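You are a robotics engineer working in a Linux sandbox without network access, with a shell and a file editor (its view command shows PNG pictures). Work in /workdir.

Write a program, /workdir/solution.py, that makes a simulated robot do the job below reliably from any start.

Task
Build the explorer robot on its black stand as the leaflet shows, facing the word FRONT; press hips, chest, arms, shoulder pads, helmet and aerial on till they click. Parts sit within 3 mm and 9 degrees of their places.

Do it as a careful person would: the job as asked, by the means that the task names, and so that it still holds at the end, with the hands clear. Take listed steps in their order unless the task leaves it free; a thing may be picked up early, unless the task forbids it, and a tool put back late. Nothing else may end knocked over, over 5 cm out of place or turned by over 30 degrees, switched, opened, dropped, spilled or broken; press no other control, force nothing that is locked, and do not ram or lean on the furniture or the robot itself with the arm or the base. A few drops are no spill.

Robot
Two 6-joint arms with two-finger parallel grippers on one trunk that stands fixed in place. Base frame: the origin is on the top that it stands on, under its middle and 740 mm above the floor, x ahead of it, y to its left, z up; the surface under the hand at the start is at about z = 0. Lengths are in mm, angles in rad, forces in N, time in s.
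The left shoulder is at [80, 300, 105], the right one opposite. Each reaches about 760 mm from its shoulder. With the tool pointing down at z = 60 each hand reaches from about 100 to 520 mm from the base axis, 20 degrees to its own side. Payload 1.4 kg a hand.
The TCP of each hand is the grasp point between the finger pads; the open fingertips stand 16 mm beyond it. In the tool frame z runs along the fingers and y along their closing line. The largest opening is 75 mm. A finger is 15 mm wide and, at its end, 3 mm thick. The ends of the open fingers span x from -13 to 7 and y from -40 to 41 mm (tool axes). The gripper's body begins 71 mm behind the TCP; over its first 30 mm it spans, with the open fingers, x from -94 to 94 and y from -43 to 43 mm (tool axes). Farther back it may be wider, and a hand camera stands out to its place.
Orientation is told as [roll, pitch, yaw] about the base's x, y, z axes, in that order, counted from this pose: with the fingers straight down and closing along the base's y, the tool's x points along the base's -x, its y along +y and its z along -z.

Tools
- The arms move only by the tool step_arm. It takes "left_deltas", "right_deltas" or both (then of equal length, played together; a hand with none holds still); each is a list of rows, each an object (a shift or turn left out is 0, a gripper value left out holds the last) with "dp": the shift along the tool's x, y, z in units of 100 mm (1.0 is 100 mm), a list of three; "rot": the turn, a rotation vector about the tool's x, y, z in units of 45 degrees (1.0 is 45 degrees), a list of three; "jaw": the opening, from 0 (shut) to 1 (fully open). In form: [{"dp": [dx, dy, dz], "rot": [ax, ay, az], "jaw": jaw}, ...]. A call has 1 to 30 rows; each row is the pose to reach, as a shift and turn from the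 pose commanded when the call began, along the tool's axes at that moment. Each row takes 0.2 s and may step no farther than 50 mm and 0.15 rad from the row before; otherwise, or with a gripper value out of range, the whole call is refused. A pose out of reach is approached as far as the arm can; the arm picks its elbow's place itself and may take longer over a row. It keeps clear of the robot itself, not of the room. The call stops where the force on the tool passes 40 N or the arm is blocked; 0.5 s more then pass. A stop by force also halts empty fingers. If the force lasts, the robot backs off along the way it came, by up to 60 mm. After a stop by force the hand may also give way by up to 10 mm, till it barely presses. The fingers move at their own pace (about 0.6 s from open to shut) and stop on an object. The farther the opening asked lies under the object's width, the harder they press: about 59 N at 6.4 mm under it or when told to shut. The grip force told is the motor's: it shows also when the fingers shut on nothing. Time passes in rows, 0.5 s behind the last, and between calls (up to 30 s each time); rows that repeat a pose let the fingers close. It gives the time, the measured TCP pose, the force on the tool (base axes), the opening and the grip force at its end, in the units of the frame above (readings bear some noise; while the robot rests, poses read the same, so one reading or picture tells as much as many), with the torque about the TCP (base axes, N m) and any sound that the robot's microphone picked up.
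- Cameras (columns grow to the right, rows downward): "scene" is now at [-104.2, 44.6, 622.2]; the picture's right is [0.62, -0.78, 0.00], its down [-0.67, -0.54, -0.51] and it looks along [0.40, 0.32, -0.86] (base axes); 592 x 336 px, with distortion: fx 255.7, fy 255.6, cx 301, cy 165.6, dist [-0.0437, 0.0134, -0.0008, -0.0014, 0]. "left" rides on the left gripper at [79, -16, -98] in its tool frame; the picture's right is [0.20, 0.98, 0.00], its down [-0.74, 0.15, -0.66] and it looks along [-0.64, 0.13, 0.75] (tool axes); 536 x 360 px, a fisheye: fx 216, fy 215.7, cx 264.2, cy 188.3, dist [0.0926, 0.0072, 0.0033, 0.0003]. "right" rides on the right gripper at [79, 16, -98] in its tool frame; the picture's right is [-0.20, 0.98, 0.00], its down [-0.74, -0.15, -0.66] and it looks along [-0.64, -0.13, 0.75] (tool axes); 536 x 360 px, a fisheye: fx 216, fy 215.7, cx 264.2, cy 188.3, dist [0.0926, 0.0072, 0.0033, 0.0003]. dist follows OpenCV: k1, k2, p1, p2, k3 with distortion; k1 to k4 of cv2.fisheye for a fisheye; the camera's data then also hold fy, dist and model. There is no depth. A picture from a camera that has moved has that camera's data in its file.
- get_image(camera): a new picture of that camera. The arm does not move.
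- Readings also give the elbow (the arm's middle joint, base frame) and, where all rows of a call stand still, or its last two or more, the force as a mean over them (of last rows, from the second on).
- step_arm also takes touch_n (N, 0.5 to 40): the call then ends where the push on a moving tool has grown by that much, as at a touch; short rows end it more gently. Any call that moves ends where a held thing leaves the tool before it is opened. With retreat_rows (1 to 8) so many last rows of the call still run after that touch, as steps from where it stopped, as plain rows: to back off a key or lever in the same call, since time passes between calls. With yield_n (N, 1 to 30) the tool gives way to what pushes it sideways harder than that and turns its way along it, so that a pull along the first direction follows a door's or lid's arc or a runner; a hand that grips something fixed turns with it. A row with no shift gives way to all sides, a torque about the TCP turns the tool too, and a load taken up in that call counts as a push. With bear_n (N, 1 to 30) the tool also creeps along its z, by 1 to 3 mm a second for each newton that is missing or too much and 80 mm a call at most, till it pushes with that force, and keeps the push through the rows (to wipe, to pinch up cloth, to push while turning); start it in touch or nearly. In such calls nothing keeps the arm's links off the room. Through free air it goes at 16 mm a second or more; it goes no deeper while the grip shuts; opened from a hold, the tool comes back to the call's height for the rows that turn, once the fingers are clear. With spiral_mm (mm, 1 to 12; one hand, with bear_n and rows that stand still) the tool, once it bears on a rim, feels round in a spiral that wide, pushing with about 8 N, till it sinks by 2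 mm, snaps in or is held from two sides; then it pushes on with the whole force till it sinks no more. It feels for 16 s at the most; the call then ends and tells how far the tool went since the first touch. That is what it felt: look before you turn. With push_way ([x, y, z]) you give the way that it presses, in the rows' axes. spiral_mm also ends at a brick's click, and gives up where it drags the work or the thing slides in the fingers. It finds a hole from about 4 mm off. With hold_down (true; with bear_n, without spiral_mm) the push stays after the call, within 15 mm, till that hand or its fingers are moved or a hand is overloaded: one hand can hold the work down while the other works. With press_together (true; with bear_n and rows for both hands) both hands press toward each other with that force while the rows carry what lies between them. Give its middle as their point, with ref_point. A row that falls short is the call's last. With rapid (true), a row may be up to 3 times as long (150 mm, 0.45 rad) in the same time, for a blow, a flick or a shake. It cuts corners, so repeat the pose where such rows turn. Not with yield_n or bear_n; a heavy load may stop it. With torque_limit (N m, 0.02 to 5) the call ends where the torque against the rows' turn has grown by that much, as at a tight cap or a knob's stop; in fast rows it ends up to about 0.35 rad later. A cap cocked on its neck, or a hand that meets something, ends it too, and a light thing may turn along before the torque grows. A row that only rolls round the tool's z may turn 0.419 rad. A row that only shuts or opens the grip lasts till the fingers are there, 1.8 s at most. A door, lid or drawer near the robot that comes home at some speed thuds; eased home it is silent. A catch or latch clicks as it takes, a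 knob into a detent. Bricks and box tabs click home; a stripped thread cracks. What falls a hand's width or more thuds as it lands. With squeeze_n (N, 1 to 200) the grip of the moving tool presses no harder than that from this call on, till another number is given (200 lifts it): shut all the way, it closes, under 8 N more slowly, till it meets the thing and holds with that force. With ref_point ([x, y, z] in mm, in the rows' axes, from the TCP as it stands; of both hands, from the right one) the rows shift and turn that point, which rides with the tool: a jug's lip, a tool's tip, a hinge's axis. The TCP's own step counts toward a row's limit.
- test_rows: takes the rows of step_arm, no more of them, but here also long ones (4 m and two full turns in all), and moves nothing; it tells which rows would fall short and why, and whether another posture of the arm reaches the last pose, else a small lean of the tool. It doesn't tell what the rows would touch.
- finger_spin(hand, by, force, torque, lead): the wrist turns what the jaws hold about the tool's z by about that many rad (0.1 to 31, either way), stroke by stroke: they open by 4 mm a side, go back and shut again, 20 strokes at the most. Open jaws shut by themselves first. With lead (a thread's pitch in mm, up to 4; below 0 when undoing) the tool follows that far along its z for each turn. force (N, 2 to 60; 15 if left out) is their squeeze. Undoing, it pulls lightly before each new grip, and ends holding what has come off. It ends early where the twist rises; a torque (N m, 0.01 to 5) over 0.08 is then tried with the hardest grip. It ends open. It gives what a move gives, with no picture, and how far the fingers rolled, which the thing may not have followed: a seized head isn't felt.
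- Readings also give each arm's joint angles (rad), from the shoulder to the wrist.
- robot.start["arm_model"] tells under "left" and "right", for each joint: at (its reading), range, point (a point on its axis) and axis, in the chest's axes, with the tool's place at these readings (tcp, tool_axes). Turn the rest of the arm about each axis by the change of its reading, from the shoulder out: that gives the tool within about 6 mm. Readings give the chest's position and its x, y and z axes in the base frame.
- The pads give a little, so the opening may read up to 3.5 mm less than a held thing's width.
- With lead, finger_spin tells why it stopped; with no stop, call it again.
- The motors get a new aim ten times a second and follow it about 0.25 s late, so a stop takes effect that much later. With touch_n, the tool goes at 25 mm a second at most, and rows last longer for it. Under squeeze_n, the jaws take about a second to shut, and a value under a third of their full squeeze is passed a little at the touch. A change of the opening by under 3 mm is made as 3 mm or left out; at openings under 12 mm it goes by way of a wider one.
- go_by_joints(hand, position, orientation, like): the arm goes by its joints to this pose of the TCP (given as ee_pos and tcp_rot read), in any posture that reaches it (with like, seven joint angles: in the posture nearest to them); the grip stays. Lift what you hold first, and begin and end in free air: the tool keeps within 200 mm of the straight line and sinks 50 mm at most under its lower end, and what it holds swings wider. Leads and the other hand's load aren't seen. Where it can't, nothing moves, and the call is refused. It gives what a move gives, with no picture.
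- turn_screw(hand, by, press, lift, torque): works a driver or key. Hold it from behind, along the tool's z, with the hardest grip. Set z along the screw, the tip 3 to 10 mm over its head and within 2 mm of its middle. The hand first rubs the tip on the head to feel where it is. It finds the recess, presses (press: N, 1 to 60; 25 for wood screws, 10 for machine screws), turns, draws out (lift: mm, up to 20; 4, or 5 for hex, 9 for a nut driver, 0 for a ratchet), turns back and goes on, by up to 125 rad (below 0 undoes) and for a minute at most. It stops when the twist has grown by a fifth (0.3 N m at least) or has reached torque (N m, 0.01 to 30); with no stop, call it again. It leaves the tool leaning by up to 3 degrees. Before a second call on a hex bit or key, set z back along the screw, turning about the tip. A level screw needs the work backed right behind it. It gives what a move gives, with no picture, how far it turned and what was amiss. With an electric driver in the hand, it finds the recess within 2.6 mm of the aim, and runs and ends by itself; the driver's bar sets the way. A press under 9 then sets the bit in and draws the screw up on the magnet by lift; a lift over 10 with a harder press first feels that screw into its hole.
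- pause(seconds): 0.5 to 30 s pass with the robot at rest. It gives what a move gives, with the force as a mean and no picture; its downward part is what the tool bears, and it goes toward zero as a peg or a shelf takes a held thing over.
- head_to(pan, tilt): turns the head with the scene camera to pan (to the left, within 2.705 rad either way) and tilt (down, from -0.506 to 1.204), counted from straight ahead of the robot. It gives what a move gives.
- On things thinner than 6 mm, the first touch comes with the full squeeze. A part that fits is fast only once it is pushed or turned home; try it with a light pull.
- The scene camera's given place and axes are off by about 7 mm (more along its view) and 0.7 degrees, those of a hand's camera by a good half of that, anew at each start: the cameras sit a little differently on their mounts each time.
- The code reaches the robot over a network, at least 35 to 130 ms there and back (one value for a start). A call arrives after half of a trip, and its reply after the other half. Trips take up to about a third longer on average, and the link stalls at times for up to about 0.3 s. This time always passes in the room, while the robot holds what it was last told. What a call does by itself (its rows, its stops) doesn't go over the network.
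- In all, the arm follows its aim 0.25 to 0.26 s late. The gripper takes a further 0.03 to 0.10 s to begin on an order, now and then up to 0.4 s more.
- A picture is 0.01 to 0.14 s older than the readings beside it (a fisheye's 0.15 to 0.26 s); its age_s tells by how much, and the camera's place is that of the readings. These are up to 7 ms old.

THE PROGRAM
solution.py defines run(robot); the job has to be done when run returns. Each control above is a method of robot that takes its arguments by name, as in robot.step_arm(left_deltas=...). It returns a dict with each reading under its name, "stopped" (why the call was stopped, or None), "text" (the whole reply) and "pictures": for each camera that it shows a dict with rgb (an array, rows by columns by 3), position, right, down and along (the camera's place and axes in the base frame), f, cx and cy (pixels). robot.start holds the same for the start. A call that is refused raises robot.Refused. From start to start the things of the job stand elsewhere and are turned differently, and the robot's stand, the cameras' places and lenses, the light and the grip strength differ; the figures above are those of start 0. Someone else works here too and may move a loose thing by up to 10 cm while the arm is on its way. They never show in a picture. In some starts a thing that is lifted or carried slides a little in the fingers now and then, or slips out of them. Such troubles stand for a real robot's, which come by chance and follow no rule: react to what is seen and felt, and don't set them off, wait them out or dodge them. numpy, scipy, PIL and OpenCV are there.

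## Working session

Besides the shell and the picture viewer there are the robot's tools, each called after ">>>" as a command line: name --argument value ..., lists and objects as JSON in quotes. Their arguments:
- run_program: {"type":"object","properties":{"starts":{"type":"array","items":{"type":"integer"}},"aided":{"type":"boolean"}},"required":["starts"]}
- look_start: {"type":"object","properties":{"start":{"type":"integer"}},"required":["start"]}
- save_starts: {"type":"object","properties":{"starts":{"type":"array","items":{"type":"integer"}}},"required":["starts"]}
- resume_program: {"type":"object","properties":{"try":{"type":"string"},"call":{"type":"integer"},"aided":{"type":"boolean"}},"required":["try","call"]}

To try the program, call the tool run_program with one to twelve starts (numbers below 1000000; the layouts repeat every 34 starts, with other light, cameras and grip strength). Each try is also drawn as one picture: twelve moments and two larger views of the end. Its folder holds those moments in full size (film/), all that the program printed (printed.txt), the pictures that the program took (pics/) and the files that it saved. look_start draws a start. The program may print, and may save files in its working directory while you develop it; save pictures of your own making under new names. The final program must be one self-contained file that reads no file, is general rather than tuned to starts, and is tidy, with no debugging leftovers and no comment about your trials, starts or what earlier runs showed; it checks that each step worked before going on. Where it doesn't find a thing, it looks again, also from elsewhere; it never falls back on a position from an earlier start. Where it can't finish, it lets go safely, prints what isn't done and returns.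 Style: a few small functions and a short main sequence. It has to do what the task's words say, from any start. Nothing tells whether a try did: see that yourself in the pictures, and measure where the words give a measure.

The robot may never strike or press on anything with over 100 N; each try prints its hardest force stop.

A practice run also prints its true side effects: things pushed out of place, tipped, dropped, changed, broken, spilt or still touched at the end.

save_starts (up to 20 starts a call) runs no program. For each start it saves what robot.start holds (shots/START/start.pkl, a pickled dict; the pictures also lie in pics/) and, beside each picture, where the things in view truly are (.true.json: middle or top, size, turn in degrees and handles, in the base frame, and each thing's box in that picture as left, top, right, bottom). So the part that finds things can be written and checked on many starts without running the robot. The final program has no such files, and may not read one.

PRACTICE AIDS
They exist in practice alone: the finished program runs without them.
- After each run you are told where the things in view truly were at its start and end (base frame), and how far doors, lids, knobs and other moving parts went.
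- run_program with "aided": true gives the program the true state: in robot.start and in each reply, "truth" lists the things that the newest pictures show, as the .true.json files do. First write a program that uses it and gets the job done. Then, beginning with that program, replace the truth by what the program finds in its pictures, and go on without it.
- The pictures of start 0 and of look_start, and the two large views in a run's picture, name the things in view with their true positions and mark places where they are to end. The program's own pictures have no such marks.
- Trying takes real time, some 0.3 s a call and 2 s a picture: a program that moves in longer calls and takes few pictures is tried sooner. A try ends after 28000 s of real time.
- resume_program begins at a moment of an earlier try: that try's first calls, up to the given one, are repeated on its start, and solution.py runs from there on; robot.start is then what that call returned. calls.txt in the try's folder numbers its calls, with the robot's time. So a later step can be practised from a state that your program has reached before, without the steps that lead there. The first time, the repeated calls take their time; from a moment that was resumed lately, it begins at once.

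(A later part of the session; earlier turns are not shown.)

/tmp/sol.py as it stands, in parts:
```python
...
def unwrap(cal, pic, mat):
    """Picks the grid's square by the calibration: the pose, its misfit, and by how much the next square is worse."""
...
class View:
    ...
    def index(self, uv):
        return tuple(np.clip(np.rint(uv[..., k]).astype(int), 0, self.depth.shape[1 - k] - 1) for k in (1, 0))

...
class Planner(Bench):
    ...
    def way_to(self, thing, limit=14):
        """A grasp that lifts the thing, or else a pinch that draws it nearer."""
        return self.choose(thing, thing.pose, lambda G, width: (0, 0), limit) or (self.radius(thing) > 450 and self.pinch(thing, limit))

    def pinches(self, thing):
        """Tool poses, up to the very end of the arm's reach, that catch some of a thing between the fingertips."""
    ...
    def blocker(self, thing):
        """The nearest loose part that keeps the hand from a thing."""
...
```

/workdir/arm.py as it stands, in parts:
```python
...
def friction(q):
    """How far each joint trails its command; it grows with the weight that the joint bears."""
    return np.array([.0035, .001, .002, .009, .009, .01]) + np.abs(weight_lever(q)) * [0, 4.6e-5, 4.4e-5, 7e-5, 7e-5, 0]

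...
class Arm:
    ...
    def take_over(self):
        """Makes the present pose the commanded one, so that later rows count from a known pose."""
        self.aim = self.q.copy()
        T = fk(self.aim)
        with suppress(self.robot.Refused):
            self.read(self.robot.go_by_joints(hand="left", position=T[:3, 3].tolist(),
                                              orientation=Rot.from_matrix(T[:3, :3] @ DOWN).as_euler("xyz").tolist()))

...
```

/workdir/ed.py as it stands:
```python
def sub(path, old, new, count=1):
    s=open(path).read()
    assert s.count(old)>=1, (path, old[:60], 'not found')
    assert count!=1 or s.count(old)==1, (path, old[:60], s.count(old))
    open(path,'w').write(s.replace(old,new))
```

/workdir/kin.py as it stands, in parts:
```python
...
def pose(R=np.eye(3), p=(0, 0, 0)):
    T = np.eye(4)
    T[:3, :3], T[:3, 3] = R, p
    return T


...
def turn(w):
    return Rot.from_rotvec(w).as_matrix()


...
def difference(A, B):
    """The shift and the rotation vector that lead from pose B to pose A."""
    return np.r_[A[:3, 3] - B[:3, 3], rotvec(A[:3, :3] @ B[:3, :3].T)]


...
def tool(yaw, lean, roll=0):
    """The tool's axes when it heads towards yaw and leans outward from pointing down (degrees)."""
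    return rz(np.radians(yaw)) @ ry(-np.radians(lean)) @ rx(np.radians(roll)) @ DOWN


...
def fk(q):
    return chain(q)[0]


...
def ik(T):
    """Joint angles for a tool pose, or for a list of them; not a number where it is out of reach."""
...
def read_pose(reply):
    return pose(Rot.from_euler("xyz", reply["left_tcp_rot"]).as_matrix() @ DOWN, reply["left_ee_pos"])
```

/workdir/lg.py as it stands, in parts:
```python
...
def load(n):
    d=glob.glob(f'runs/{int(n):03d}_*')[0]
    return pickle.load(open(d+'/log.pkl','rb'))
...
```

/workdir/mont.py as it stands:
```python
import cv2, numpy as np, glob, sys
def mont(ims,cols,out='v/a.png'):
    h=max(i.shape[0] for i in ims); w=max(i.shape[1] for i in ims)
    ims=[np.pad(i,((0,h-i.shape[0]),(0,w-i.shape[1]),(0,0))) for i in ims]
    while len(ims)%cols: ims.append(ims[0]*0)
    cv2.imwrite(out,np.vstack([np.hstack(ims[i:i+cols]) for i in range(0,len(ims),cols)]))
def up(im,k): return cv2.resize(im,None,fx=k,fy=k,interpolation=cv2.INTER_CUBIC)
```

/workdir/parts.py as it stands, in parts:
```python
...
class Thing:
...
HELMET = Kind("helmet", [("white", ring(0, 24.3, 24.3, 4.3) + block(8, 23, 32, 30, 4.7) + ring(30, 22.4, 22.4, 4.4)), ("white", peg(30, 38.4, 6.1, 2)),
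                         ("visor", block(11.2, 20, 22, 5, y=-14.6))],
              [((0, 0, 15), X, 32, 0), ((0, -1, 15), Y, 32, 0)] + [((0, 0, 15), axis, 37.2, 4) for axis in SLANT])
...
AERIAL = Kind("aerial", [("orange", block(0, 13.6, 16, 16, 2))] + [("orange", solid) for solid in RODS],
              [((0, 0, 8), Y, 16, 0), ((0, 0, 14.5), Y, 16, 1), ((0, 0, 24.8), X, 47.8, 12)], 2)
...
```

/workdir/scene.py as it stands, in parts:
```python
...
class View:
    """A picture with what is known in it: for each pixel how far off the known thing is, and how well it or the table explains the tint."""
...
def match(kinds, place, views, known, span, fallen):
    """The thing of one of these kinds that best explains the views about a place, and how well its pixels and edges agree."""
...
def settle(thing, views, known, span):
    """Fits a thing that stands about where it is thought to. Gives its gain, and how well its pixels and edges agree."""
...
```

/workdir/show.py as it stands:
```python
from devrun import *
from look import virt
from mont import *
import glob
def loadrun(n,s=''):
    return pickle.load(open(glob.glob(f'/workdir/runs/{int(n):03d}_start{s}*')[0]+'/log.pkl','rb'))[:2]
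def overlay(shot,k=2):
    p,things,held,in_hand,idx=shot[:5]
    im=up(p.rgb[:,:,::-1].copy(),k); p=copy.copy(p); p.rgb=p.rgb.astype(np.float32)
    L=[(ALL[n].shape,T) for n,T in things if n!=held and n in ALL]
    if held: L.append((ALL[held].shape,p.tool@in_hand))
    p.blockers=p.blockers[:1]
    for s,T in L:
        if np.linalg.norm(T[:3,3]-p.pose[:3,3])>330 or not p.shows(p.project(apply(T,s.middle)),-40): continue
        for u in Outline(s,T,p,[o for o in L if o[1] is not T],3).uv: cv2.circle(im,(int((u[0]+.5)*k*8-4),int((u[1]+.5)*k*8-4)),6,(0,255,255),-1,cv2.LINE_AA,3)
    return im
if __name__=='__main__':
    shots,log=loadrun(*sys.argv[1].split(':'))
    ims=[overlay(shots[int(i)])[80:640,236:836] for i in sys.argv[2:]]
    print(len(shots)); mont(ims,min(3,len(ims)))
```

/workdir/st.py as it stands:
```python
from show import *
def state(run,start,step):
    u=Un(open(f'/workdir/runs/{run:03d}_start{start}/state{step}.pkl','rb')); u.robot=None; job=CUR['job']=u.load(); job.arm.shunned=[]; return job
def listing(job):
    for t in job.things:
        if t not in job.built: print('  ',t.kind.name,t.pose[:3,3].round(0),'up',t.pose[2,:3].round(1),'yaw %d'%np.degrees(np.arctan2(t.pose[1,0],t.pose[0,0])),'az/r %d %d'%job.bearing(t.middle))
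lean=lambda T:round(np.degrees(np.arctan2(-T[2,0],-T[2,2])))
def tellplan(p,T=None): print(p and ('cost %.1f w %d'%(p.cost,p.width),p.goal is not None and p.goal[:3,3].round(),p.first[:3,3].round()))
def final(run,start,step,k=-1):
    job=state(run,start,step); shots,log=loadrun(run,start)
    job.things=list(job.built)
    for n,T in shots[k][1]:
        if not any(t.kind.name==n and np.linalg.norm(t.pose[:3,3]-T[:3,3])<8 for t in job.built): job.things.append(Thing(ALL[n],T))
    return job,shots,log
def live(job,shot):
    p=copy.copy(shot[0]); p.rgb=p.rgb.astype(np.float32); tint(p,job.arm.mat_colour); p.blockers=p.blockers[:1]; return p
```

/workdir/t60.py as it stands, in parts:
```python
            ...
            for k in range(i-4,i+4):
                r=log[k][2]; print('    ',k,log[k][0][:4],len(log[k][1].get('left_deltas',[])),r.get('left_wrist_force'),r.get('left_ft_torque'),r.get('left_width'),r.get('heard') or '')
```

```bash
cd /workdir; cat > t65.py <<'EOF'
from st import *
run,start=map(int,sys.argv[1].split(':')); shots,log=loadrun(run,start)
for i in range(int(sys.argv[2]),int(sys.argv[3])):
    p,things,held,ih,k=shots[i]; d=difference(p.pose,p.told)
    print(i,k,p.tool[:3,3].round().astype(int).tolist(),lean(p.tool),np.round(getattr(p,'info',())).astype(int).tolist(),d[:3].round().astype(int).tolist(),end=' | ')
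EOF
python3 t65.py 40:12 50 84; echo; grep -o "helmet middle [^;]*" runs/040_start12/*.txt | head -3; ls runs/040_start12; python3 - <<'EOF'
import sys; sys.path.insert(0,'/workdir')
from st import *
shots,log=loadrun(40,12); last={}
for k,(n,kw,r) in enumerate(log[:340]):
    for t in r.get('truth',[]):
        if any(x in t['name'] for x in('helmet','hip')):
            if t['name'] not in last or np.linalg.norm(np.subtract(t['centre'],last[t['name']]))>3: last[t['name']]=t['centre']; print(k,t['name'],t['centre'],t['tilt'],t['yaw'])
EOF
```

```text
50 166 [387, 243, 135] 28 [1, 816] [-8, -3, -2] | 51 168 [622, 406, 153] 44 [4, 441] [-11, -5, -4] | 52 170 [690, 478, 43] 52 [9, 794] [-13, -6, -7] | 53 176 [641, 352, 150] 46 [3, 443] [-11, -1, -6] | 54 178 [608, 512, 142] 43 [12, 403] [-13, -6, -5] | 55 180 [653, 399, 102] 38 [2729, 337] [-11, -2, -2] | 56 182 [330, 202, 234] 15 [4, 404] [-8, 1, 2] | 57 184 [327, 299, 195] 3 [6, 444] [-7, -3, 5] | 58 186 [311, 302, 180] 9 [4, 500] [-10, -2, 4] | 59 188 [272, 209, 174] 7 [2, 606] [-6, 0, 4] | 60 190 [214, 175, 169] 7 [0, 624] [-5, 3, 4] | 61 192 [167, -27, 170] 8 [2, 425] [1, 4, 1] | 62 194 [114, 143, 157] -1 [4, 470] [1, 3, 3] | 63 196 [174, 202, 150] -1 [1, 559] [-5, 2, 5] | 64 198 [220, 283, 122] -10 [2, 547] [-5, -3, 7] | 65 200 [306, 418, 166] 6 [1, 510] [-10, -9, 5] | 66 202 [420, 467, 180] 14 [3, 497] [-9, -8, 3] | 67 204 [483, 417, 184] 29 [1, 500] [-12, -4, -1] | 68 206 [499, 308, 205] 17 [6, 381] [-11, -1, 2] | 69 208 [376, 208, 191] 6 [1, 604] [-5, 1, 3] | 70 210 [367, 502, 46] 25 [1, 715] [-11, -12, 1] | 71 216 [293, 246, 216] 19 [2, 524] [-9, 0, 1] | 72 218 [293, 283, 187] 32 [1, 542] [-12, -3, -1] | 73 220 [284, 251, 195] 17 [1, 612] [-8, -1, 2] | 74 222 [218, 145, 179] 8 [2, 581] [-5, 4, 4] | 75 224 [190,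 13, 181] 15 [1, 458] [0, 5, 1] | 76 226 [121, 133, 147] -4 [5, 535] [0, 2, 3] | 77 228 [200, 174, 148] 3 [1, 609] [-5, 2, 4] | 78 230 [235, 246, 141] 7 [5, 613] [-9, 0, 6] | 79 232 [306, 389, 187] 6 [4, 458] [-11, -9, 4] | 
calls.txt
film
film.png
log.pkl
pics
printed.txt
solution.py
state0.pkl
state1.pkl
state10.pkl
state11.pkl
state12.pkl
state2.pkl
state3.pkl
state4.pkl
state5.pkl
state6.pkl
state7.pkl
state8.pkl
state9.pkl
0 white hip block [410.0, 530.0, 25.0] 0 -121.0
9 white helmet [747.0, 492.0, 19.0] 0 -123.0
191 white helmet [775.0, 502.0, 19.0] 0 -139.0
210 white hip block [435.0, 554.0, 25.0] 0 -118.0
211 white hip block [428.0, 565.0, 25.0] 0 -118.0
244 white hip block [431.0, 564.0, 25.0] 0 -119.0
245 white hip block [430.0, 554.0, 25.0] 0 -101.0
280 white hip block [419.0, 563.0, 25.0] 0 -104.0
282 white hip block [410.0, 562.0, 25.0] 0 -112.0
320 white hip block [410.0, 562.0, 46.0] 1 -112.0
321 white hip block [432.0, 250.0, 169.0] 1 -135.0
323 white hip block [427.0, 250.0, 151.0] 1 -134.0
325 white hip block [431.0, 249.0, 146.0] 2 -134.0
326 white hip block [431.0, 249.0, 141.0] 3 -135.0
329 white hip block [430.0, 249.0, 138.0] 0 -135.0AttributeError: 'NoneType' object has no attribute 'rint'

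The above exception was the direct cause of the following exception:

Traceback (most recent call last):
  File "/workdir/t65.py", line 5, in <module>
    print(i,k,p.tool[:3,3].round().astype(int).tolist(),lean(p.tool),np.round(getattr(p,'info',())).astype(int).tolist(),d[:3].round().astype(int).tolist(),end=' | ')
                                                                     ~~~~~~~~^^^^^^^^^^^^^^^^^^^^^^
TypeError: loop of ufunc does not support argument 0 of type NoneType which has no callable rint method
```

```bash
cd /workdir; python3 - <<'EOF'
import sys; sys.path.insert(0,'/workdir')
from st import *
shots,log=loadrun(40,12)
print([(i,s[4],getattr(s[0],'info',None) and np.round(s[0].info).tolist()) for i,s in enumerate(shots) if s[0].tool[2,3]<110 and 48<i<120])
for k in (210,211,212,213,243,244,245,246,247,278,279,280,281,282): 
    r=log[k][2]; print(k,log[k][0],r.get('left_ee_pos'),r.get('left_width'),r.get('left_gripper_force'),r.get('stopped'))
EOF
python3 show.py 40:12 52 55 70
```

```text
[(52, 170, [9.0, 794.0]), (55, 180, [2729.0, 337.0]), (70, 210, [1.0, 715.0]), (85, 244, [2.0, 290.0]), (100, 279, [1.0, 692.0]), (116, 317, [1.0, 494.0]), (117, 320, [1.0, 413.0])]
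210 step_arm [396.7, 544.3, 42.0] 57.8 0.0 None
211 step_arm [399.7, 546.3, 43.2] 24.8 0.1 None
212 step_arm [394.3, 547.1, 41.7] 37.0 0.5 None
213 step_arm [371.4, 529.3, 66.6] 36.8 0.0 None
243 get_image None None None None
244 step_arm [400.4, 579.2, 35.1] 37.8 0.0 None
245 step_arm [390.8, 580.2, 34.2] 5.3 0.0 None
246 step_arm [379.7, 580.4, 32.9] 17.3 0.0 None
247 step_arm [354.9, 586.6, 62.3] 17.3 0.1 None
278 get_image None None None None
279 step_arm [400.2, 554.2, 40.3] 57.6 0.0 None
280 step_arm [405.5, 559.0, 42.0] 24.8 1.4 None
281 step_arm [399.8, 560.8, 42.4] 37.0 0.6 None
282 step_arm [386.5, 550.1, 69.1] 36.8 0.0 None
383
```

View /workdir/v/a.png

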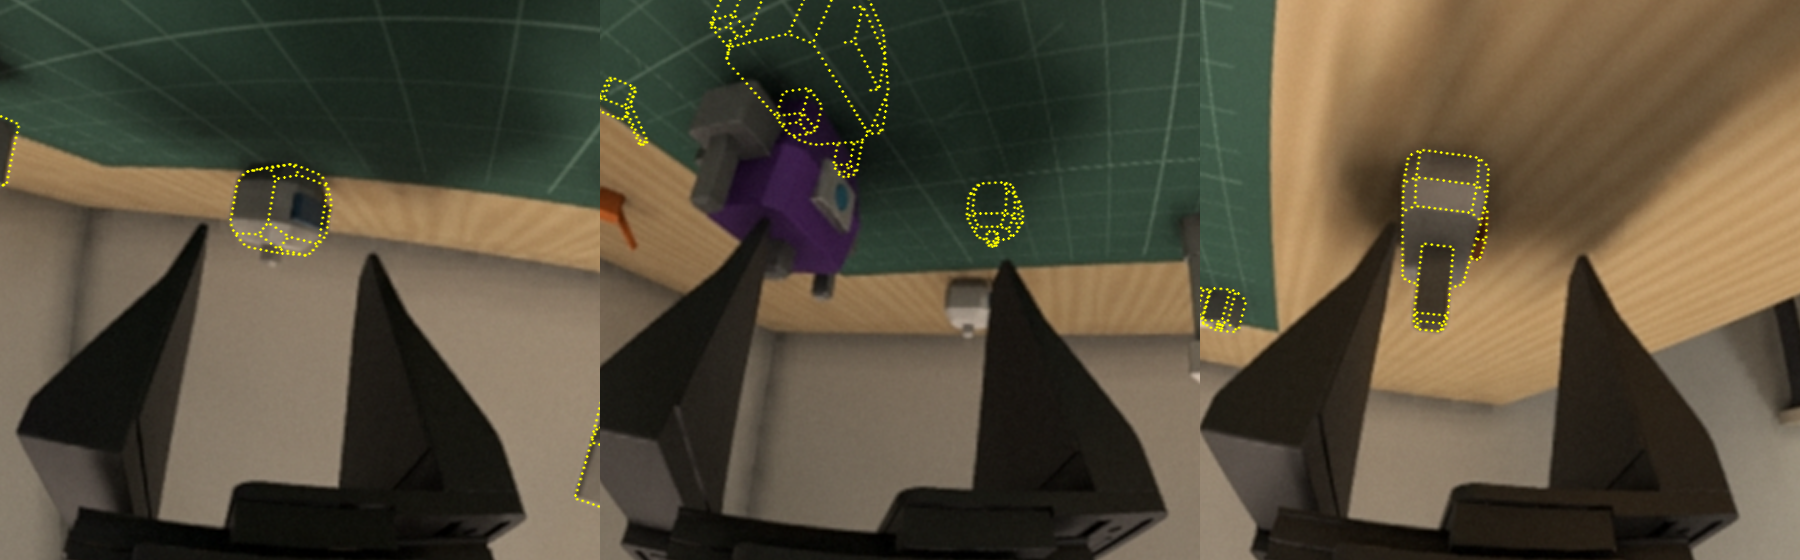

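```bash
cd /workdir; python3 - <<'EOF'
import sys; sys.path.insert(0,'/workdir')
from st import *
shots,log=loadrun(40,12)
job=state(40,12,6); arm=job.arm; C=fk(arm.aim)
for k in range(166,186):
    n,kw,r=log[k]
    if n=='step_arm':
        d=kw['left_deltas'][-1]; C=C@pose(turn(np.array(d['rot'])*np.pi/4),np.array(d['dp'])*100)
        q=ik(read_pose(r)); print(k,len(kw['left_deltas']),(q-ik(C)).round(3),'q',q.round(2),np.round(r['left_wrist_force']),r['stopped'],r['text'][:60].replace('\n',' ') if k in(170,171,172) else '')
    elif n!='get_image': print(k,n,kw); C=read_pose(log[k-1][2])
print(log[170][2]['text'][:700])
EOF
```

```text
166 27 [ 0.002 -0.031  0.028  0.009 -0.011 -0.011] q [-0.2   0.68  0.93  0.68  1.58  0.01] [-3. -1. -1.] None 
168 9 [ 0.001 -0.031  0.041  0.008 -0.013 -0.009] q [-0.28  0.98  0.93  0.24  1.59  0.01] [-3. -1.  0.] None 
170 9 [-0.002 -0.069  0.008 -0.073 -0.009 -0.002] q [-0.28  1.21  0.46  0.35  1.6   0.01] [-2. -0.  6.] None t: 377.4 left_ee_pos: [744.9, 502.7, 86.4] left_tcp_rot: [-0
171 3 [-0.002  0.001  0.061 -0.006 -0.003 -0.   ] q [-0.28  1.22  0.52  0.34  1.59  0.01] [ 0.  1. -1.] None t: 379.0 left_ee_pos: [738.6, 501.7, 61.7] left_tcp_rot: [-0
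172 2 [ 0.     0.009  0.034 -0.009  0.002 -0.   ] q [-0.28  1.22  0.55  0.33  1.6   0.01] [3. 1. 0.] None t: 380.1 left_ee_pos: [735.2, 500.8, 44.0] left_tcp_rot: [0.
173 7 [-0.     0.024 -0.01   0.012 -0.007 -0.007] q [-0.28  0.96  0.96  0.18  1.6   0.02] [3. 2. 1.] None 
174 10 [-0.003  0.018  0.006 -0.022  0.011  0.009] q [-0.09  0.7   0.93  0.64  1.59  0.01] [2. 0. 0.] None 
176 9 [-0.001 -0.026  0.025 -0.022  0.007  0.004] q [-0.38  0.8   0.75  0.75  1.58  0.  ] [-3. -2. -2.] None 
178 12 [-0.007 -0.042  0.092 -0.046 -0.002 -0.003] q [-0.17  1.03  0.44  0.92  1.58  0.02] [-13.  -0.   0.] None 
180 30 [-0.031  0.064 -0.065  0.055 -0.031  0.004] q [0.32 0.07 1.28 1.46 1.56 0.01] [1. 0. 1.] None 
182 8 [-0.006  0.024 -0.032  0.028 -0.02  -0.011] q [-0.03  0.13  1.39  1.51  1.58  0.01] [ 0. -0.  1.] None 
184 10 [-0.019  0.063 -0.052  0.078 -0.027 -0.014] q [-0.   -0.02  1.59  1.37  1.71  0.35] [1. 1. 2.] None 
t: 377.4
left_ee_pos: [744.9, 502.7, 86.4]
left_tcp_rot: [-0.003, -1.119, 0.316]
left_wrist_force: [-1.8, -0.4, 5.9]
left_mean force: [-2.03, -0.91, 3.43]
left_ft_torque: [-0.28, 0.71, -0.02]
left_width: 51.0
left_gripper_force: 0.1
left_joint angles: [-0.283, 1.215, 0.0, 0.461, 0.347, 1.599, 0.014]
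left_elbow: [317.1, 374.1, 197.0]
right_ee_pos: [298.3, -239.9, 127.1]
right_tcp_rot: [0.009, 0.008, 0.016]
right_wrist_force: [0.8, -0.4, 1.1]
right_mean force: [0.12, -0.14, 0.18]
right_ft_torque: [-0.02, 0.0, 0.04]
right_width: 75.0
right_gripper_force: 0.1
right_joint angles: [0.206, 0.068, 0.0, 1.749, 1.332, 1.56, 0.19]
right_elbow: [96.9, -291.9, 367.8]
left joints allow a turn about the to
```

```bash
cd /workdir; python3 - <<'EOF'
import sys; sys.path.insert(0,'/workdir')
from st import *
shots,log=loadrun(40,12)
t=log[178][2]['text']; print(t[t.index('right_elbow'):][:900]); print({k:v for k,v in log[178][2].items() if not k.startswith(('left','right','text','truth'))})
for start in (0,5,9,10,11,12):
    shots,log=loadrun(40,start); C=None; out=[]; E=[]
    for k,(n,kw,r) in enumerate(log):
        if n=='step_arm':
            rows=kw['left_deltas']; d=rows[-1]; C0=C; C=C@pose(turn(np.array(d['rot'])*np.pi/4),np.array(d['dp'])*100)
            q=ik(read_pose(r)); e=np.maximum(np.abs(q-ik(C)-[0,0,.005,-.002,0,0])-friction(q),0)
            if k+1<len(log) and log[k+1][0]=='get_image' and not r['stopped']:
                E.append(e)
                if e.max()>.015: out.append('%d:j%d %.0f'%(k,e.argmax()+1,e.max()*1e3))
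        elif n=='go_by_joints': C=pose(Rot.from_euler('xyz',kw['orientation']).as_matrix()@DOWN,kw['position']); out.append('G%d'%k)
        if C is None: C=read_pose(r)
    print(start,np.percentile(np.array(E)*1e3,95,axis=0).round(),' '.join(out[:26]),len(out))
EOF
```

```text
right_elbow: [96.9, -291.9, 367.8]
left joints allow a turn about the tool's z of: [2.094, -2.094]
chest position: [-0.1, 0.1, 105.0]
chest axes: [[1.0, 0.0, 0.0001], [0.0, 1.0, 0.0001], [-0.0001, -0.0001, 1.0]]
head pan, tilt: [0.597, 0.93]
{'stopped': None, 't': 397.5, 'chest position': [-0.1, 0.1, 105.0], 'chest axes': [[1.0, 0.0, 0.0001], [0.0, 1.0, 0.0001], [-0.0001, -0.0001, 1.0]], 'head pan, tilt': [0.597, 0.93]}
0 [5. 8. 8. 9. 7. 6.] G0 174:j3 19 256:j3 50 294:j3 55 308:j3 29 376:j2 22 G673 859:j3 18 885:j3 17 9
5 [ 7.  8. 10.  7.  9.  5.] G0 45:j3 20 180:j4 17 G211 322:j3 20 332:j3 35 353:j3 18 420:j2 21 G462 9
9 [ 5.  7. 10. 10.  9.  6.] G0 22:j3 15 141:j4 18 604:j3 19 634:j3 17 662:j3 18 664:j3 17 686:j3 19 8
10 [ 6. 10. 11. 11.  7.  5.] G0 216:j4 19 235:j3 20 331:j2 16 381:j4 17 411:j3 16 6
11 [ 6. 10. 12. 12.  8.  7.] G0 141:j1 17 198:j4 23 200:j4 15 G239 398:j3 16 498:j4 20 523:j4 18 530:j3 17 9
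12 [13. 28. 40. 66. 28.  8.] G0 168:j3 18 178:j3 71 180:j3 56 182:j3 24 184:j4 70 186:j4 75 188:j4 74 190:j4 69 192:j5 77 194:j4 73 196:j4 70 198:j4 55 200:j4 62 202:j4 65 204:j5 27 206:j4 67 208:j4 47 214:j2 53 216:j4 81 218:j4 55 220:j5 69 222:j4 71 224:j5 67 226:j4 76 228:j4 76 60
```

```bash
cd /workdir; python3 - <<'EOF'
import sys; sys.path.insert(0,'/workdir')
from st import *
shots,log=loadrun(40,12)
job=state(40,12,6); arm=job.arm; C=fk(arm.aim)
for k in range(166,183):
    n,kw,r=log[k]
    if n=='step_arm':
        P=[C@pose(turn(np.array(d['rot'])*np.pi/4),np.array(d['dp'])*100) for d in kw['left_deltas']]; C=P[-1]
        print(k,len(P),r['t'],difference(read_pose(r),C).round(2))
        if k==178: print(np.array([ik(p) for p in P]).round(2)[:,:5].tolist())
    else: print(k,r.get('t'),r['text'][:150].replace('\n',' ') if k==179 else '')
for s,k in ((0,256),(0,294),(5,332)):
    r=loadrun(40,s)[1][k][2]; print(s,k,ik(read_pose(r)).round(2),r['left_wrist_force'])
p=shots[55][0]; print(difference(p.told,p.pose).round(2))
EOF
sed -n 1,200p kin.py | grep -n "LIMITS\|def " | head -30
```

```text
166 27 366.8 [-6.98 -3.89  5.13 -0.    0.01 -0.02]
167 None 
168 9 374.7 [-6.56 -4.42  1.27 -0.    0.02 -0.02]
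169 None 
170 9 377.4 [13.29  3.85 57.98  0.04 -0.13 -0.01]
171 3 379.0 [ -6.55  -1.07 -26.54  -0.02   0.05  -0.  ]
172 2 380.1 [ -3.75  -1.   -19.52  -0.01   0.03   0.  ]
173 7 382.1 [ -0.56  -0.95 -13.67  -0.     0.03  -0.01]
174 10 384.8 [ 4.18  3.77 -9.45 -0.    0.    0.02]
175 None 
176 9 387.5 [-0.93  1.61  8.43  0.01 -0.02  0.01]
177 None 
178 12 397.5 [-2.59  3.85 -2.56  0.    0.    0.  ]
[[-0.35, 0.85, 0.69, 0.79, 1.57], [-0.33, 0.88, 0.65, 0.81, 1.58], [-0.31, 0.9, 0.61, 0.83, 1.58], [-0.29, 0.93, 0.57, 0.85, 1.58], [-0.27, 0.95, 0.54, 0.87, 1.58], [-0.25, 0.98, 0.5, 0.89, 1.58], [-0.23, 1.0, 0.46, 0.91, 1.58], [-0.21, 1.03, 0.42, 0.93, 1.58], [-0.18, 1.05, 0.38, 0.95, 1.58], [-0.16, 1.08, 0.35, 0.97, 1.59], [-0.16, 1.08, 0.35, 0.97, 1.59], [-0.16, 1.08, 0.35, 0.97, 1.59]]
179 None taken
180 30 412.5 [ 4.9   2.5  -2.94 -0.01  0.06  0.02]
181 None 
182 8 415.0 [ 0.79 -1.22  1.4  -0.02  0.02 -0.01]
0 256 [-0.36  1.13  0.42  0.93  1.59 -0.05] [-2.3, 0.1, -0.2]
0 294 [-0.39  1.11  0.45  0.76  1.6  -0.05] [-2.8, -0.5, -1.3]
5 332 [-0.49  1.05  0.63  0.88  1.55 -0.04] [-2.1, -0.4, -0.2]
[11.07  1.6   2.28  0.02 -0.07  0.01]
18:LIMITS = np.array([[-2.583, 3.019], [-1.536, 2.059], [0.035, 3.054], [-1.536, 1.536], [0.035, 3.107], [-2.059, 2.059]])
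21:def rx(a):
26:def ry(a):
31:def rz(a):
36:def pose(R=np.eye(3), p=(0, 0, 0)):
42:def inv(T):
46:def apply(T, points):
50:def unit(v):
54:def turn(w):
58:def rotvec(T):
62:def difference(A, B):
67:def shifted(T, d):
71:def moved(T, d, pivot):
75:def lifted(T, height):
79:def tool(yaw, lean, roll=0):
84:def chain(q):
97:def fk(q):
101:def jac(q, point=np.zeros(3)):
107:def links(q):
114:def weight_lever(q):
119:def ik(T):
134:def margin(q):
136:    return np.fmax(np.minimum(q - LIMITS[:, 0], LIMITS[:, 1] - q).min(-1), -1)
139:def read_pose(reply):
```

```bash
cd /workdir; python3 - <<'EOF'
import sys; sys.path.insert(0,'/workdir')
from st import *
shots,log=loadrun(40,12)
for k in (176,178,180,182): r=log[k][2]; print(k,r['left_joint angles'],ik(read_pose(r)).round(3).tolist(),r['left_wrist_force'],r['left_ft_torque'],r.get('left_mean force'))
p=shots[55][0]; job=state(40,12,6); U,m,l=unwrap(job.arm.cal,p,job.arm.mat); print(difference(U,p.pose).round(2),m,l)
print([(t['name'],t['centre']) for t in log[179][2]['truth']][:12])
EOF
ls runs/040_start12/pics | sed -n 134,140p; sed -n 178,183p runs/040_start12/calls.txt | cut -c1-200
```

```text
176 [-0.375, 0.805, 0.0, 0.749, 0.752, 1.581, 0.003] [-0.375, 0.804, 0.749, 0.753, 1.582, 0.004] [-3.1, -2.0, -2.1] [0.01, -0.01, 0.02] [-3.3, -1.19, -1.24]
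178 [-0.171, 1.026, 0.0, 0.454, 0.915, 1.583, 0.017] [-0.17, 1.035, 0.439, 0.923, 1.584, 0.017] [-12.9, -0.3, 0.0] [-0.17, -0.03, -0.07] [-8.35, -0.39, 2.1]
180 [0.325, 0.068, 0.0, 1.279, 1.466, 1.564, 0.005] [0.324, 0.068, 1.28, 1.465, 1.564, 0.006] [1.2, 0.3, 1.2] [0.01, 0.01, 0.01] [1.15, -0.41, 1.02]
182 [-0.028, 0.131, 0.0, 1.384, 1.508, 1.574, 0.009] [-0.027, 0.129, 1.386, 1.508, 1.576, 0.01] [0.4, -0.1, 1.2] [0.03, -0.06, -0.04] [0.2, 0.05, 0.36]
[  6.89  -3.16 -28.29  -0.02   0.1    0.  ] 2127.3563466172836 329.54347233394765
[('white shin', [445.0, 263.0, 54.0]), ('grey thigh', [416.0, 233.0, 94.0]), ('purple boot', [441.0, 268.0, 24.0]), ('white shin', [415.0, 234.0, 54.0]), ('grey thigh', [446.0, 262.0, 94.0]), ('black waist', [464.0, 412.0, 8.0]), ('blue air tank', [351.0, 59.0, 23.0]), ('blue air tank', [271.0, 17.0, 23.0]), ('grey backpack', [249.0, 123.0, 11.0]), ('flag', [236.0, -78.0, 47.0]), ('yellow lantern', [202.0, -21.0, 33.0]), ('purple chest', [680.0, 358.0, 29.0])]
1099_left.png
109_left.json
109_left.png
1101_left.json
1101_left.png
1103_left.json
1103_left.png
178 387.5 s get_image
179 397.5 s step_arm
180 397.6 s get_image
181 412.5 s step_arm
182 412.6 s get_image
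183 415.0 s step_arm
```

```bash
cd /workdir; python3 - <<'EOF'
import sys,glob; sys.path.insert(0,'/workdir')
from st import *
rows_=[]
for d in sorted(glob.glob('runs/0[234]*_start*')):
    try: shots,log=pickle.load(open(d+'/log.pkl','rb'))[:2]
    except Exception: continue
    C=None
    for k,(n,kw,r) in enumerate(log):
        if n=='go_by_joints': C=pose(Rot.from_euler('xyz',kw['orientation']).as_matrix()@DOWN,kw['position'])
        elif n=='step_arm' and C is not None and 'left_deltas' in kw:
            P=[C@pose(turn(np.array(x['rot'])*np.pi/4),np.array(x['dp'])*100) for x in kw['left_deltas']]; C=P[-1]; Q=ik(np.array(P)); q=ik(read_pose(r))
            if np.nanmin(Q[:,2])<.47 or np.isnan(Q).any(): rows_.append((round(float(np.nanmin(Q[:,2])),2),round(float(Q[-1,2]),2),d[5:8]+':'+d.split('start')[1],k,np.round((q-Q[-1])[1:4]*1e3).astype(int).tolist(),'R'*('reach' in r['text'])+'S'*bool(r['stopped'])))
for x in sorted(rows_)[:48]: print(*x,end=' | ')
EOF
```

```text
Traceback (most recent call last):
  File "<stdin>", line 11, in <module>
KeyError: 'rot'
```

```bash
cd /workdir; cat > t66.py <<'EOF'
import sys,glob; sys.path.insert(0,'/workdir')
from st import *
rows_=[]
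for d in sorted(glob.glob('runs/0*_start*')):
    if int(d[5:8])<int(sys.argv[1]): continue
    try: shots,log=pickle.load(open(d+'/log.pkl','rb'))[:2]
    except Exception: continue
    C=None
    for k,(n,kw,r) in enumerate(log):
        if n=='go_by_joints': C=pose(Rot.from_euler('xyz',kw['orientation']).as_matrix()@DOWN,kw['position'])
        elif n=='step_arm' and C is not None and 'left_deltas' in kw:
            P=[C@pose(turn(np.array(x.get('rot',(0,0,0)))*np.pi/4),np.array(x.get('dp',(0,0,0)))*100) for x in kw['left_deltas']]; C=P[-1]; Q=ik(np.array(P)); q=ik(read_pose(r))
            if np.nanmin(Q[:,2])<.47 or np.isnan(Q).any(): rows_.append((round(float(np.nanmin(Q[:,2])),2),round(float(Q[-1,2]),2),d[6:8]+':'+d.split('start')[1],k,np.nan_to_num(np.round((q-Q[-1])[1:4]*1e3)).astype(int).tolist(),'R'*('reach' in r['text'])+'S'*bool(r['stopped'])))
for x in sorted(rows_)[:50]: print(*x,end=' | ')
EOF
python3 t66.py 25
```

```text
0.25 0.25 40:5 728 [-30, 83, -20]  | 0.26 1.21 40:9 716 [-15, -11, 18]  | 0.27 0.27 40:11 240 [-6, 83, -14]  | 0.27 1.18 40:11 238 [720, -916, -339] R | 0.28 0.46 40:12 482 [-12, 16, 0]  | 0.29 0.29 40:10 229 [-67, 100, -57]  | 0.29 0.29 40:5 727 [-26, 76, -19]  | 0.3 1.16 33:1 304 [22, -3, -11]  | 0.31 0.31 40:10 225 [15, 10, -18]  | 0.33 0.49 40:12 515 [-36, 21, -7]  | 0.34 0.83 40:0 258 [-22, 1, 9]  | 0.35 0.35 40:0 256 [-50, 72, -38]  | 0.35 0.35 40:11 166 [-22, 3, -7]  | 0.35 0.35 40:11 167 [-8, 21, -16]  | 0.35 0.35 40:12 178 [-42, 92, -46]  | 0.35 0.35 40:12 402 [12, 121, 5] S | 0.35 0.35 40:9 214 [-13, -6, -10]  | 0.36 0.36 33:0 182 [-7, 59, -30]  | 0.36 0.36 33:0 183 [-30, 37, -19]  | 0.36 0.43 40:5 213 [26, -1, -1]  | 0.36 0.89 40:10 227 [-28, 6, 7]  | 0.36 1.31 40:5 214 [8, 11, -16]  | 0.37 0.37 40:0 294 [-53, 77, -46]  | 0.37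 1.16 33:3 1107 [15, -9, 18]  | 0.38 1.31 40:12 360 [23, -7, -13]  | 0.39 0.39 33:5 566 [4, 12, -28]  | 0.39 0.39 40:10 230 [-2, -5, -2]  | 0.39 0.39 40:11 162 [-23, 13, -13]  | 0.39 0.39 40:12 828 [-1, 29, -76]  | 0.39 0.39 40:5 212 [24, -57, 7]  | 0.39 0.68 40:12 557 [-27, -8, 16]  | 0.39 0.99 40:0 168 [33, -6, 12]  | 0.39 1.32 40:5 177 [21, -9, -7]  | 0.4 0.4 40:12 401 [-53, -45, -66]  | 0.4 0.4 40:9 212 [-30, 12, -28]  | 0.41 0.41 40:5 210 [60, -25, 49] S | 0.41 0.41 40:9 213 [31, -51, 37]  | 0.41 0.71 33:1 357 [-8, -28, 35]  | 0.42 0.42 33:5 420 [-64, 35, -120]  | 0.42 0.42 33:5 577 [-22, 43, -20]  | 0.42 0.42 40:0 166 [-29, 20, -17]  | 0.42 0.42 40:11 237 [-43, 63, -24]  | 0.42 0.42 40:12 481 [-20, 1, -12]  | 0.42 0.42 40:12 523 [13, 46, -5] S | 0.42 0.42 40:12 877 [-19, 32, -6]  | 0.42 0.42 40:5 348 [2, -11, -4]  | 0.42 0.42 40:5 726 [20, -29, 25]  | 0.42 0.42 40:9 197 [15, -22, 18]  | 0.42 1.15 40:9 279 [22, -14, 16]  | 0.42 1.32 33:3 347 [22, -7, -9]  | 
```

```bash
cd /workdir; cat scene.py
```

```text
from parts import *


def pixels_over(pic, shape, T, most=np.inf):
    """The pixels (about most of them at the most) that a shape covers: place, distance, face, and the area that each stands for."""
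    corners = pic.project(apply(T, shape.dots))
    low, high = np.maximum(corners.min(0), 0), np.minimum(corners.max(0), np.array(pic.rgb.shape[1::-1]) - 1)
    step = max(1, np.sqrt(np.maximum(high - low, 0).prod() / most))
    uv = np.stack(np.meshgrid(*[np.arange(np.ceil(a), b, step) for a, b in zip(low, high)]), -1).reshape(-1, 2)
    reach, face = shape.cast(T, pic.pose[:3, 3], pic.rays(uv) @ pic.pose[:3, :3].T)
    hit = reach < np.inf
    return uv[hit], reach[hit], face[hit], step ** 2

class View:
    """A picture with what is known in it: for each pixel how far off the known thing is, and how well it or the table explains the tint."""

    def __init__(self, pic, known):
        self.pic = pic
        self.explained = np.maximum(likeness(pic.tints, MAT, 1), likeness(pic.tints, WOOD, 1))
        y, x = np.indices(self.explained.shape)
        self.depth = np.where(np.hypot(x - pic.centre[0], y - pic.centre[1]) > 1.2 * pic.focal[0], 0, 1e4).astype(np.float32)
        self.depth[[0, -1]] = self.depth[:, [0, -1]] = 0
        for shape, T in [*pic.blockers, *known]:
            self.cover(shape, T)

    def cover(self, shape, T):
        uv, reach, face, _ = pixels_over(self.pic, shape, T)
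        x, y = uv.astype(int).T
        front = reach < self.depth[y, x]
        x, y, face = x[front], y[front], face[front]
        self.explained[y, x] = likeness(self.pic.tints[y, x], shape.paint[face], shape.planes[face, :3] @ T[2, :3])
        depth = np.full_like(self.depth, 1e4)
        depth[y, x] = reach[front]
        self.depth = np.minimum(self.depth, cv2.erode(depth, np.ones((5, 5), np.uint8)))

    def index(self, uv):
        return tuple(np.clip(np.rint(uv[..., k]).astype(int), 0, self.depth.shape[1 - k] - 1) for k in (1, 0))

    def sees(self, points):
        """Whether nothing known hides the points, and their pixels."""
        at = self.index(self.pic.project(points))
        return self.depth[at] > np.linalg.norm(points - self.pic.pose[:3, 3], axis=-1), at

    def gain(self, shape, T, shifts=np.zeros((1, 3)), most=300):
        """For each shift of a shape: how many pixels' worth it explains that nothing else does, and how many of its pixels show."""
        uv, reach, face, area = pixels_over(self.pic, shape, T, most)
        middle = apply(T, shape.middle)
        at = self.index(uv + (self.pic.project(middle + shifts) - self.pic.project(middle))[:, None])
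        shown = (self.depth[at] > reach) * area
        like = likeness(self.pic.tints[at], shape.paint[face], shape.planes[face, :3] @ T[2, :3])
        return np.array([(shown * (like - self.explained[at])).sum(1), shown.sum(1)])

def slid(shape, T, views, span, steps=6, most=300):
    """The level shift of T, within span, that explains the views best: gain and pose."""
    shifts = np.array([(x, y, 0) for x in range(-steps, steps + 1) for y in range(-steps, steps + 1)]) * span / steps
    gain = sum(view.gain(shape, T, shifts, most)[0] for view in views)
    return gain.max(), pose(p=shifts[gain.argmax()]) @ T

def spun(T, angle, pivot):
    return moved(T, np.r_[0, 0, 0, 0, 0, angle], pivot)

def match(kinds, place, views, known, span, fallen):
    """The thing of one of these kinds that best explains the views about a place, and how well its pixels and edges agree."""
    rough = []
    for kind in kinds:
        for rest, _ in kind.rests if fallen else [(np.eye(4), 1)]:
            foot = apply(rest, kind.shape.dots)
            foot = foot[foot[:, 2] < 10].mean(0) * [1, 1, 0]
            tries = [slid(kind.shape, pose(rz(yaw), place * [1, 1, 0]) @ pose(p=-foot) @ rest, views[:4], span, 5, 200)
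                     for yaw in np.radians(np.arange(0, 360 / (kind.turns if rest[2, 2] > .99 else 1), 18))]
            rough += [(gain, T, kind) for k, (gain, T) in enumerate(tries) if gain >= max(tries[k - 1][0], tries[k + 1 - len(tries)][0])]
    fine = []
    for gain, T, kind in sorted(rough, key=lambda r: -r[0])[:5]:
        if gain > max(r[0] for r in rough) * .7 > 0:
            thing = Thing(kind, T)
            fine.append((*settle(thing, views, known, span / 4), len(fine), thing))
    if not fine:
        return None, 0
    thing = max(fine)[-1]
    return thing, settle_any_way(thing, views, known, 3)

def settle_any_way(thing, views, known, span):
    """Like settle, but also tries the quarter turns that would make the thing look different. Gives how well the best agrees."""
    count = 4 // min(thing.kind.turns, 4) if thing.upright else 1
    twins = [Thing(thing.kind, thing.pose @ pose(rz(k * np.pi / 2))) for k in range(count)]
    fits = np.array([settle(twin, views, known, span) for twin in twins])
    best = (fits[:, 0] * np.r_[1.02, np.ones(count - 1)]).argmax()
    thing.pose = twins[best].pose
    return fits[best, 1]

def settle(thing, views, known, span):
    """Fits a thing that stands about where it is thought to. Gives its gain, and how well its pixels and edges agree."""
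    shape, pics = thing.shape, [view.pic for view in views]
    T = max([slid(shape, spun(thing.pose, a, thing.middle), views, span, 4) for a in (-.14, 0, .14)], key=lambda r: r[0])[1]
    others = in_the_way(known, shape, T, pics)
    thing.pose, share, _ = refine(shape, search(shape, T, pics, LEVEL, (4, 4, .2), others, steps=4), pics, thing.freedom, others)
    gain, area = sum(view.gain(shape, thing.pose, most=1500)[:, 0] for view in views)
    return gain * (share + .3), gain / (area + 1) * share

def in_the_way(known, shape, T, pics):
    """Those of the known shapes that may hide this one in the pictures."""
    way = np.vstack([np.linspace(pic.pose[:3, 3], apply(T, shape.middle), 20) for pic in pics])
    return [(other, U) for other, U in known if other is not BODY and other.gap(U, way).min() < shape.radius]

class Scene:
    """Finds things in a set of posed pictures, one after the other, at the spots where no picture shows the table."""
    CELL = 3.0

    def __init__(self, pics, known):
        self.known = list(known)
        self.views = [View(pic, known) for pic in pics]
        x, y = np.meshgrid(np.arange(0, 860, self.CELL), np.arange(-210, 860, self.CELL))
        self.cells = np.dstack([x, y, np.full_like(x, 6)])

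    def add(self, thing):
        self.known.append((thing.shape, thing.pose))
        for view in self.views:
            view.cover(thing.shape, thing.pose)
        return thing

    def unexplained(self):
        """For each cell, how sure the pictures are that something unknown stands there."""
        sights = [(view, *view.sees(self.cells)) for view in self.views]
        filled = np.min([np.where(shown, 1 - view.explained[at], 1) for view, shown, at in sights], 0)
        return filled * (sum(shown for _, shown, _ in sights) > (len(sights) > 3))

    def spots(self, size, count):
        """The middles of unexplained patches of about this size, the clearest first."""
        known, untried = None, np.hypot(*(self.cells[..., :2] - [60, 300]).T).T < 800
        for _ in range(count):
            if known != len(self.known):
                known, filled = len(self.known), self.unexplained()
                clear = cv2.GaussianBlur(filled, (0, 0), size / 5 / self.CELL) - 1.5 * cv2.GaussianBlur(filled, (0, 0), (size + 25) / self.CELL)
            if (clear * untried).max() < .15:
                return
            place = self.cells.reshape(-1, 3)[(clear * untried).argmax()]
            yield place
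            if known == len(self.known):
                untried &= np.linalg.norm(self.cells - place, axis=-1) > 25

    def views_of(self, place):
        around = place + np.array([[0, 0, 0], [12, 0, 10], [-12, 0, 10], [0, 12, 10], [0, -12, 10]])
        worth = [view.sees(around)[0].mean() ** 2 / np.linalg.norm(view.pic.pose[:3, 3] - place) for view in self.views]
        return [self.views[k] for k in np.argsort(worth)[:-7:-1] if worth[k] > 0]

    def confirms(self, thing, things):
        """Whether the thing still stands about where it did; its pose is measured anew."""
        twin, views = Thing(thing.kind, thing.pose), self.views_of(thing.middle)
        others = [(t.shape, t.pose) for t in things if t is not thing]
        quality = settle(twin, views, others, 5)[1] if views else 1
        if DEBUG: print('    confirm', thing.kind.name, round(quality, 3))
        if quality > .07:
            thing.pose = twin.pose
        return quality > .07

    def find(self, kinds, size=22, tries=60, fallen=False):
        """Looks for one thing for each kind in the list; gives those that it finds."""
        missing, found, doubtful = list(kinds), [], []
        for place in self.spots(size, tries if kinds else 0):
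            views = self.views_of(place)
            tints = np.vstack([view.pic.tints[view.sees(place + [[0, 0, 0], [0, 0, 8]])[1]] for view in views])[:, None]
            likely = [kind for kind in dict.fromkeys(missing) if likeness(tints, kind.paints).max(1).mean() > .2]
            thing, quality = match(likely, place, views, self.known, size, fallen)
            if DEBUG: print('   ', place[:2], len(views), len(likely), thing and thing.kind.name, round(quality, 3))
            if quality > .09:
                missing.remove(thing.kind); found.append(self.add(thing))
            elif quality > .05:
                doubtful.append((thing, views))
            if not missing:
                return found
        for thing, views in doubtful:
            if thing.kind in missing and len(views) > min(2, len(self.views) - 1) and settle(thing, views, self.known, 4)[1] > .065:
                missing.remove(thing.kind); found.append(self.add(thing))
        return found

    def find_among(self, kind, poses):
        """Looks for a thing that can only have about one of these poses."""
        views = self.views_of(np.mean([apply(T, kind.shape.middle) for T in poses], 0))
        thing = Thing(kind, max(poses, key=lambda T: slid(kind.shape, T, views, 2, 1, 600)[0]) if views else None)
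        quality = settle(thing, views, self.known, 1)[1] if views else 0
        if DEBUG: print('   ', kind.name, round(quality, 3))
        return [self.add(thing)] if quality > .06 else []

    def find_leaflet(self, stand):
        """The leaflet stands behind the stand: its foot is the straight edge of a wide unexplained patch."""
        filled = self.unexplained().astype(np.float32)
        inside = [(x, -84, 0) for x in range(-200, 201, 20)]
        outside = [(x, -108, 0) for x in range(-220, 221, 20)] + [(x, y, 0) for x in (-228, 228) for y in (-92, -86)] * 2
        shifts = np.array([(x, y, 0) for x in range(-200, 201, 6) for y in range(140, 380, 5)])
        best = []
        for turn_by in np.radians(range(-16, 17, 2)):
            at = lambda points: apply(stand.pose, shifts[:, None] + np.array(points) @ rz(turn_by).T)[..., :2]
            level = lambda points: sample(filled, (at(points) - self.cells[0, 0, :2]) / self.CELL).mean(1)
            score = level(inside) - level(outside)
            best.append((score.max(), turn_by, tuple(shifts[score.argmax()])))
        score, turn_by, shift = max(best)
        pics, T = [view.pic for view in self.views], stand.pose @ pose(rz(turn_by), shift)
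        for span in (24, 8):
            T = search(LEAFLET.shape, T, pics, LEVEL @ np.kron(np.eye(2), T[:3, :3].T), (span, span / 2, span / 600), [(stand.shape, stand.pose)])
        T, share, _ = refine(LEAFLET.shape, T, pics, STANDING, [(stand.shape, stand.pose)])
        if DEBUG: print('leaflet', score, share)
        return [self.add(Thing(LEAFLET, T))] if score > .5 else []
DEBUG = False
```

```bash
cd /workdir; cat > t67.py <<'EOF'
from st import *
import scene, glob
NAME={v.name:k for k,v in KINDS.items()}; NAME['left arm']=NAME['right arm']='white arm'
def case(run,start,idx,kind,place):
    shots,log=loadrun(run,start); job=state(run,start,6)
    pics=[live(job,shots[i]) for i in idx]
    known=[(ALL[n].shape,T) for n,T in shots[idx[0]][1] if n!=kind.name]
    views=[View(p,known) for p in pics]
    for fallen in (False,True):
        t,q=match([kind],np.array(place),views,known,22,fallen); print(run,start,idx,fallen,t.pose[:3,3].round(),t.pose[2,:3].round(1),'q %.3f'%q,'gain %.0f'%settle(t,views,known,1)[0])
case(40,12,(50,51),HELMET,(735,485,6.))
case(40,12,(53,54),HELMET,(762,497,6.))
EOF
python3 t67.py; grep -h "found.*\[(" runs/040_*/printed.txt runs/033_*/printed.txt | grep -o "('[a-z ]*', [0-9.-]*, [0-9.-]*, \[[^]]*\])" | grep -v "1.0\])" | tr '\n' ' '
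```

```text
40 12 (50, 51) False [734. 489.   0.] [-0. -0.  1.] q 0.164 gain 357
40 12 (50, 51) True [734. 489.   0.] [-0. -0.  1.] q 0.164 gain 357
40 12 (53, 54) False [761. 498.  -0.] [ 0. -0.  1.] q 0.188 gain 464
40 12 (53, 54) True [747. 497.  29.] [ 0.5  0.5 -0.7] q 0.115 gain 356
('helmet', 791.0, 444.0, [0.0, 0.9, 0.4]) ('helmet', 765.0, 443.0, [0.0, 0.9, -0.5]) ('helmet', 640.0, 423.0, [0.0, 1.0, -0.0]) ('helmet', 726.0, 475.0, [-1.0, -0.0, 0.0]) ('helmet', 721.0, 209.0, [-0.8, -0.0, -0.6]) ('helmet', 765.0, 526.0, [0.6, -0.6, 0.5]) ('helmet', 757.0, 498.0, [-0.8, 0.0, -0.6]) ('helmet', 766.0, 522.0, [0.8, 0.6, -0.0]) ('helmet', 777.0, 538.0, [1.0, 0.0, 0.0]) ('helmet', 758.0, 502.0, [-0.5, 0.6, -0.7]) ('helmet', 759.0, 500.0, [-0.5, 0.5, -0.6]) ('helmet', 809.0, 518.0, [-0.8, 0.6, 0.0]) ('helmet', 423.0, 839.0, [0.9, 0.0, 0.4]) 
```

```bash
cd /workdir; python3 - <<'EOF'
from ed import sub
sub('scene.py',"""    fine = []
    for gain, T, kind in sorted(rough, key=lambda r: -r[0])[:5]:
        if gain > max(r[0] for r in rough) * .7 > 0:
            thing = Thing(kind, T)
            fine.append((*settle(thing, views, known, span / 4), len(fine), thing))
    if not fine:
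        return None, 0
    thing = max(fine)[-1]
""","""    rough.sort(key=lambda option: -option[0])
    likely = [Thing(kind, T) for gain, T, kind in rough if gain > .7 * rough[0][0] > 0]
    likely = [t for t in likely if t.upright][:3 if fallen else 5] + [t for t in likely if not t.upright][:5]
    if not likely:
        return None, 0
    thing = max(likely, key=lambda t: settle(t, views, known, span / 4)[0] * (1.15 if t.upright else 1))
""")
EOF
python3 t67.py; cat > t68.py <<'EOF'
from st import *
job=state(40,9,17); listing(job); t=job.all(AERIAL)[0]
print(job.way_to(t,25), len(job.pinches(t)),[round(p[0],1) for p in job.pinches(t)[:5]], job.blocker(t))
EOF
python3 t68.py; grep -n "aerial" runs/040_start9/printed.txt | head -12 | cut -c1-170
```

```text
40 12 (50, 51) False [734. 489.   0.] [-0. -0.  1.] q 0.164 gain 357
40 12 (50, 51) True [734. 489.   0.] [-0. -0.  1.] q 0.164 gain 357
40 12 (53, 54) False [761. 498.  -0.] [ 0. -0.  1.] q 0.188 gain 464
40 12 (53, 54) True [761. 498.  -0.] [ 0. -0.  1.] q 0.188 gain 464
   stand [421. 249.   0.] up [0. 0. 1.] yaw -133 az/r -8 365
   leaflet [607.  75.   0.] up [-0. -0.  1.] yaw -130 az/r -23 593
   rack [223. -48.  -0.] up [-0.  0.  1.] yaw 46 az/r -65 378
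   flag [247. -70.   4.] up [-0.1  0.   1. ] yaw -134 az/r -66 414
   lantern [200. -27.   4.] up [0. 0. 1.] yaw -127 az/r -67 349
   aerial [835. 359.   0.] up [-0. -0.  1.] yaw -84 az/r 2 781
None 0 [] None
83:found 23 missing [] [('aerial', 762.0, 335.0, [-0.0, 0.0, 1.0])]
84:  pinch aerial 11.97 tilt -0.28 tip z 15.06 31.41 0.0 by 112.0 miss [2.33 2.15 2.96]
85:  gone? aerial 370.92
86:found 23 missing [] [('aerial', 831.0, 358.0, [-0.0, -0.0, 1.0])]
230:17 aerial (call 550) wall 1287 cpu 287
231:step 18: the aerial cannot be brought to its place
233:step 18: the aerial cannot be brought to its place
235:step 18: the aerial cannot be brought to its place
237:step 18: the aerial cannot be brought to its place
239:step 18: the aerial cannot be brought to its place
241:step 18: the aerial cannot be brought to its place
243:step 18: the aerial cannot be brought to its place
```

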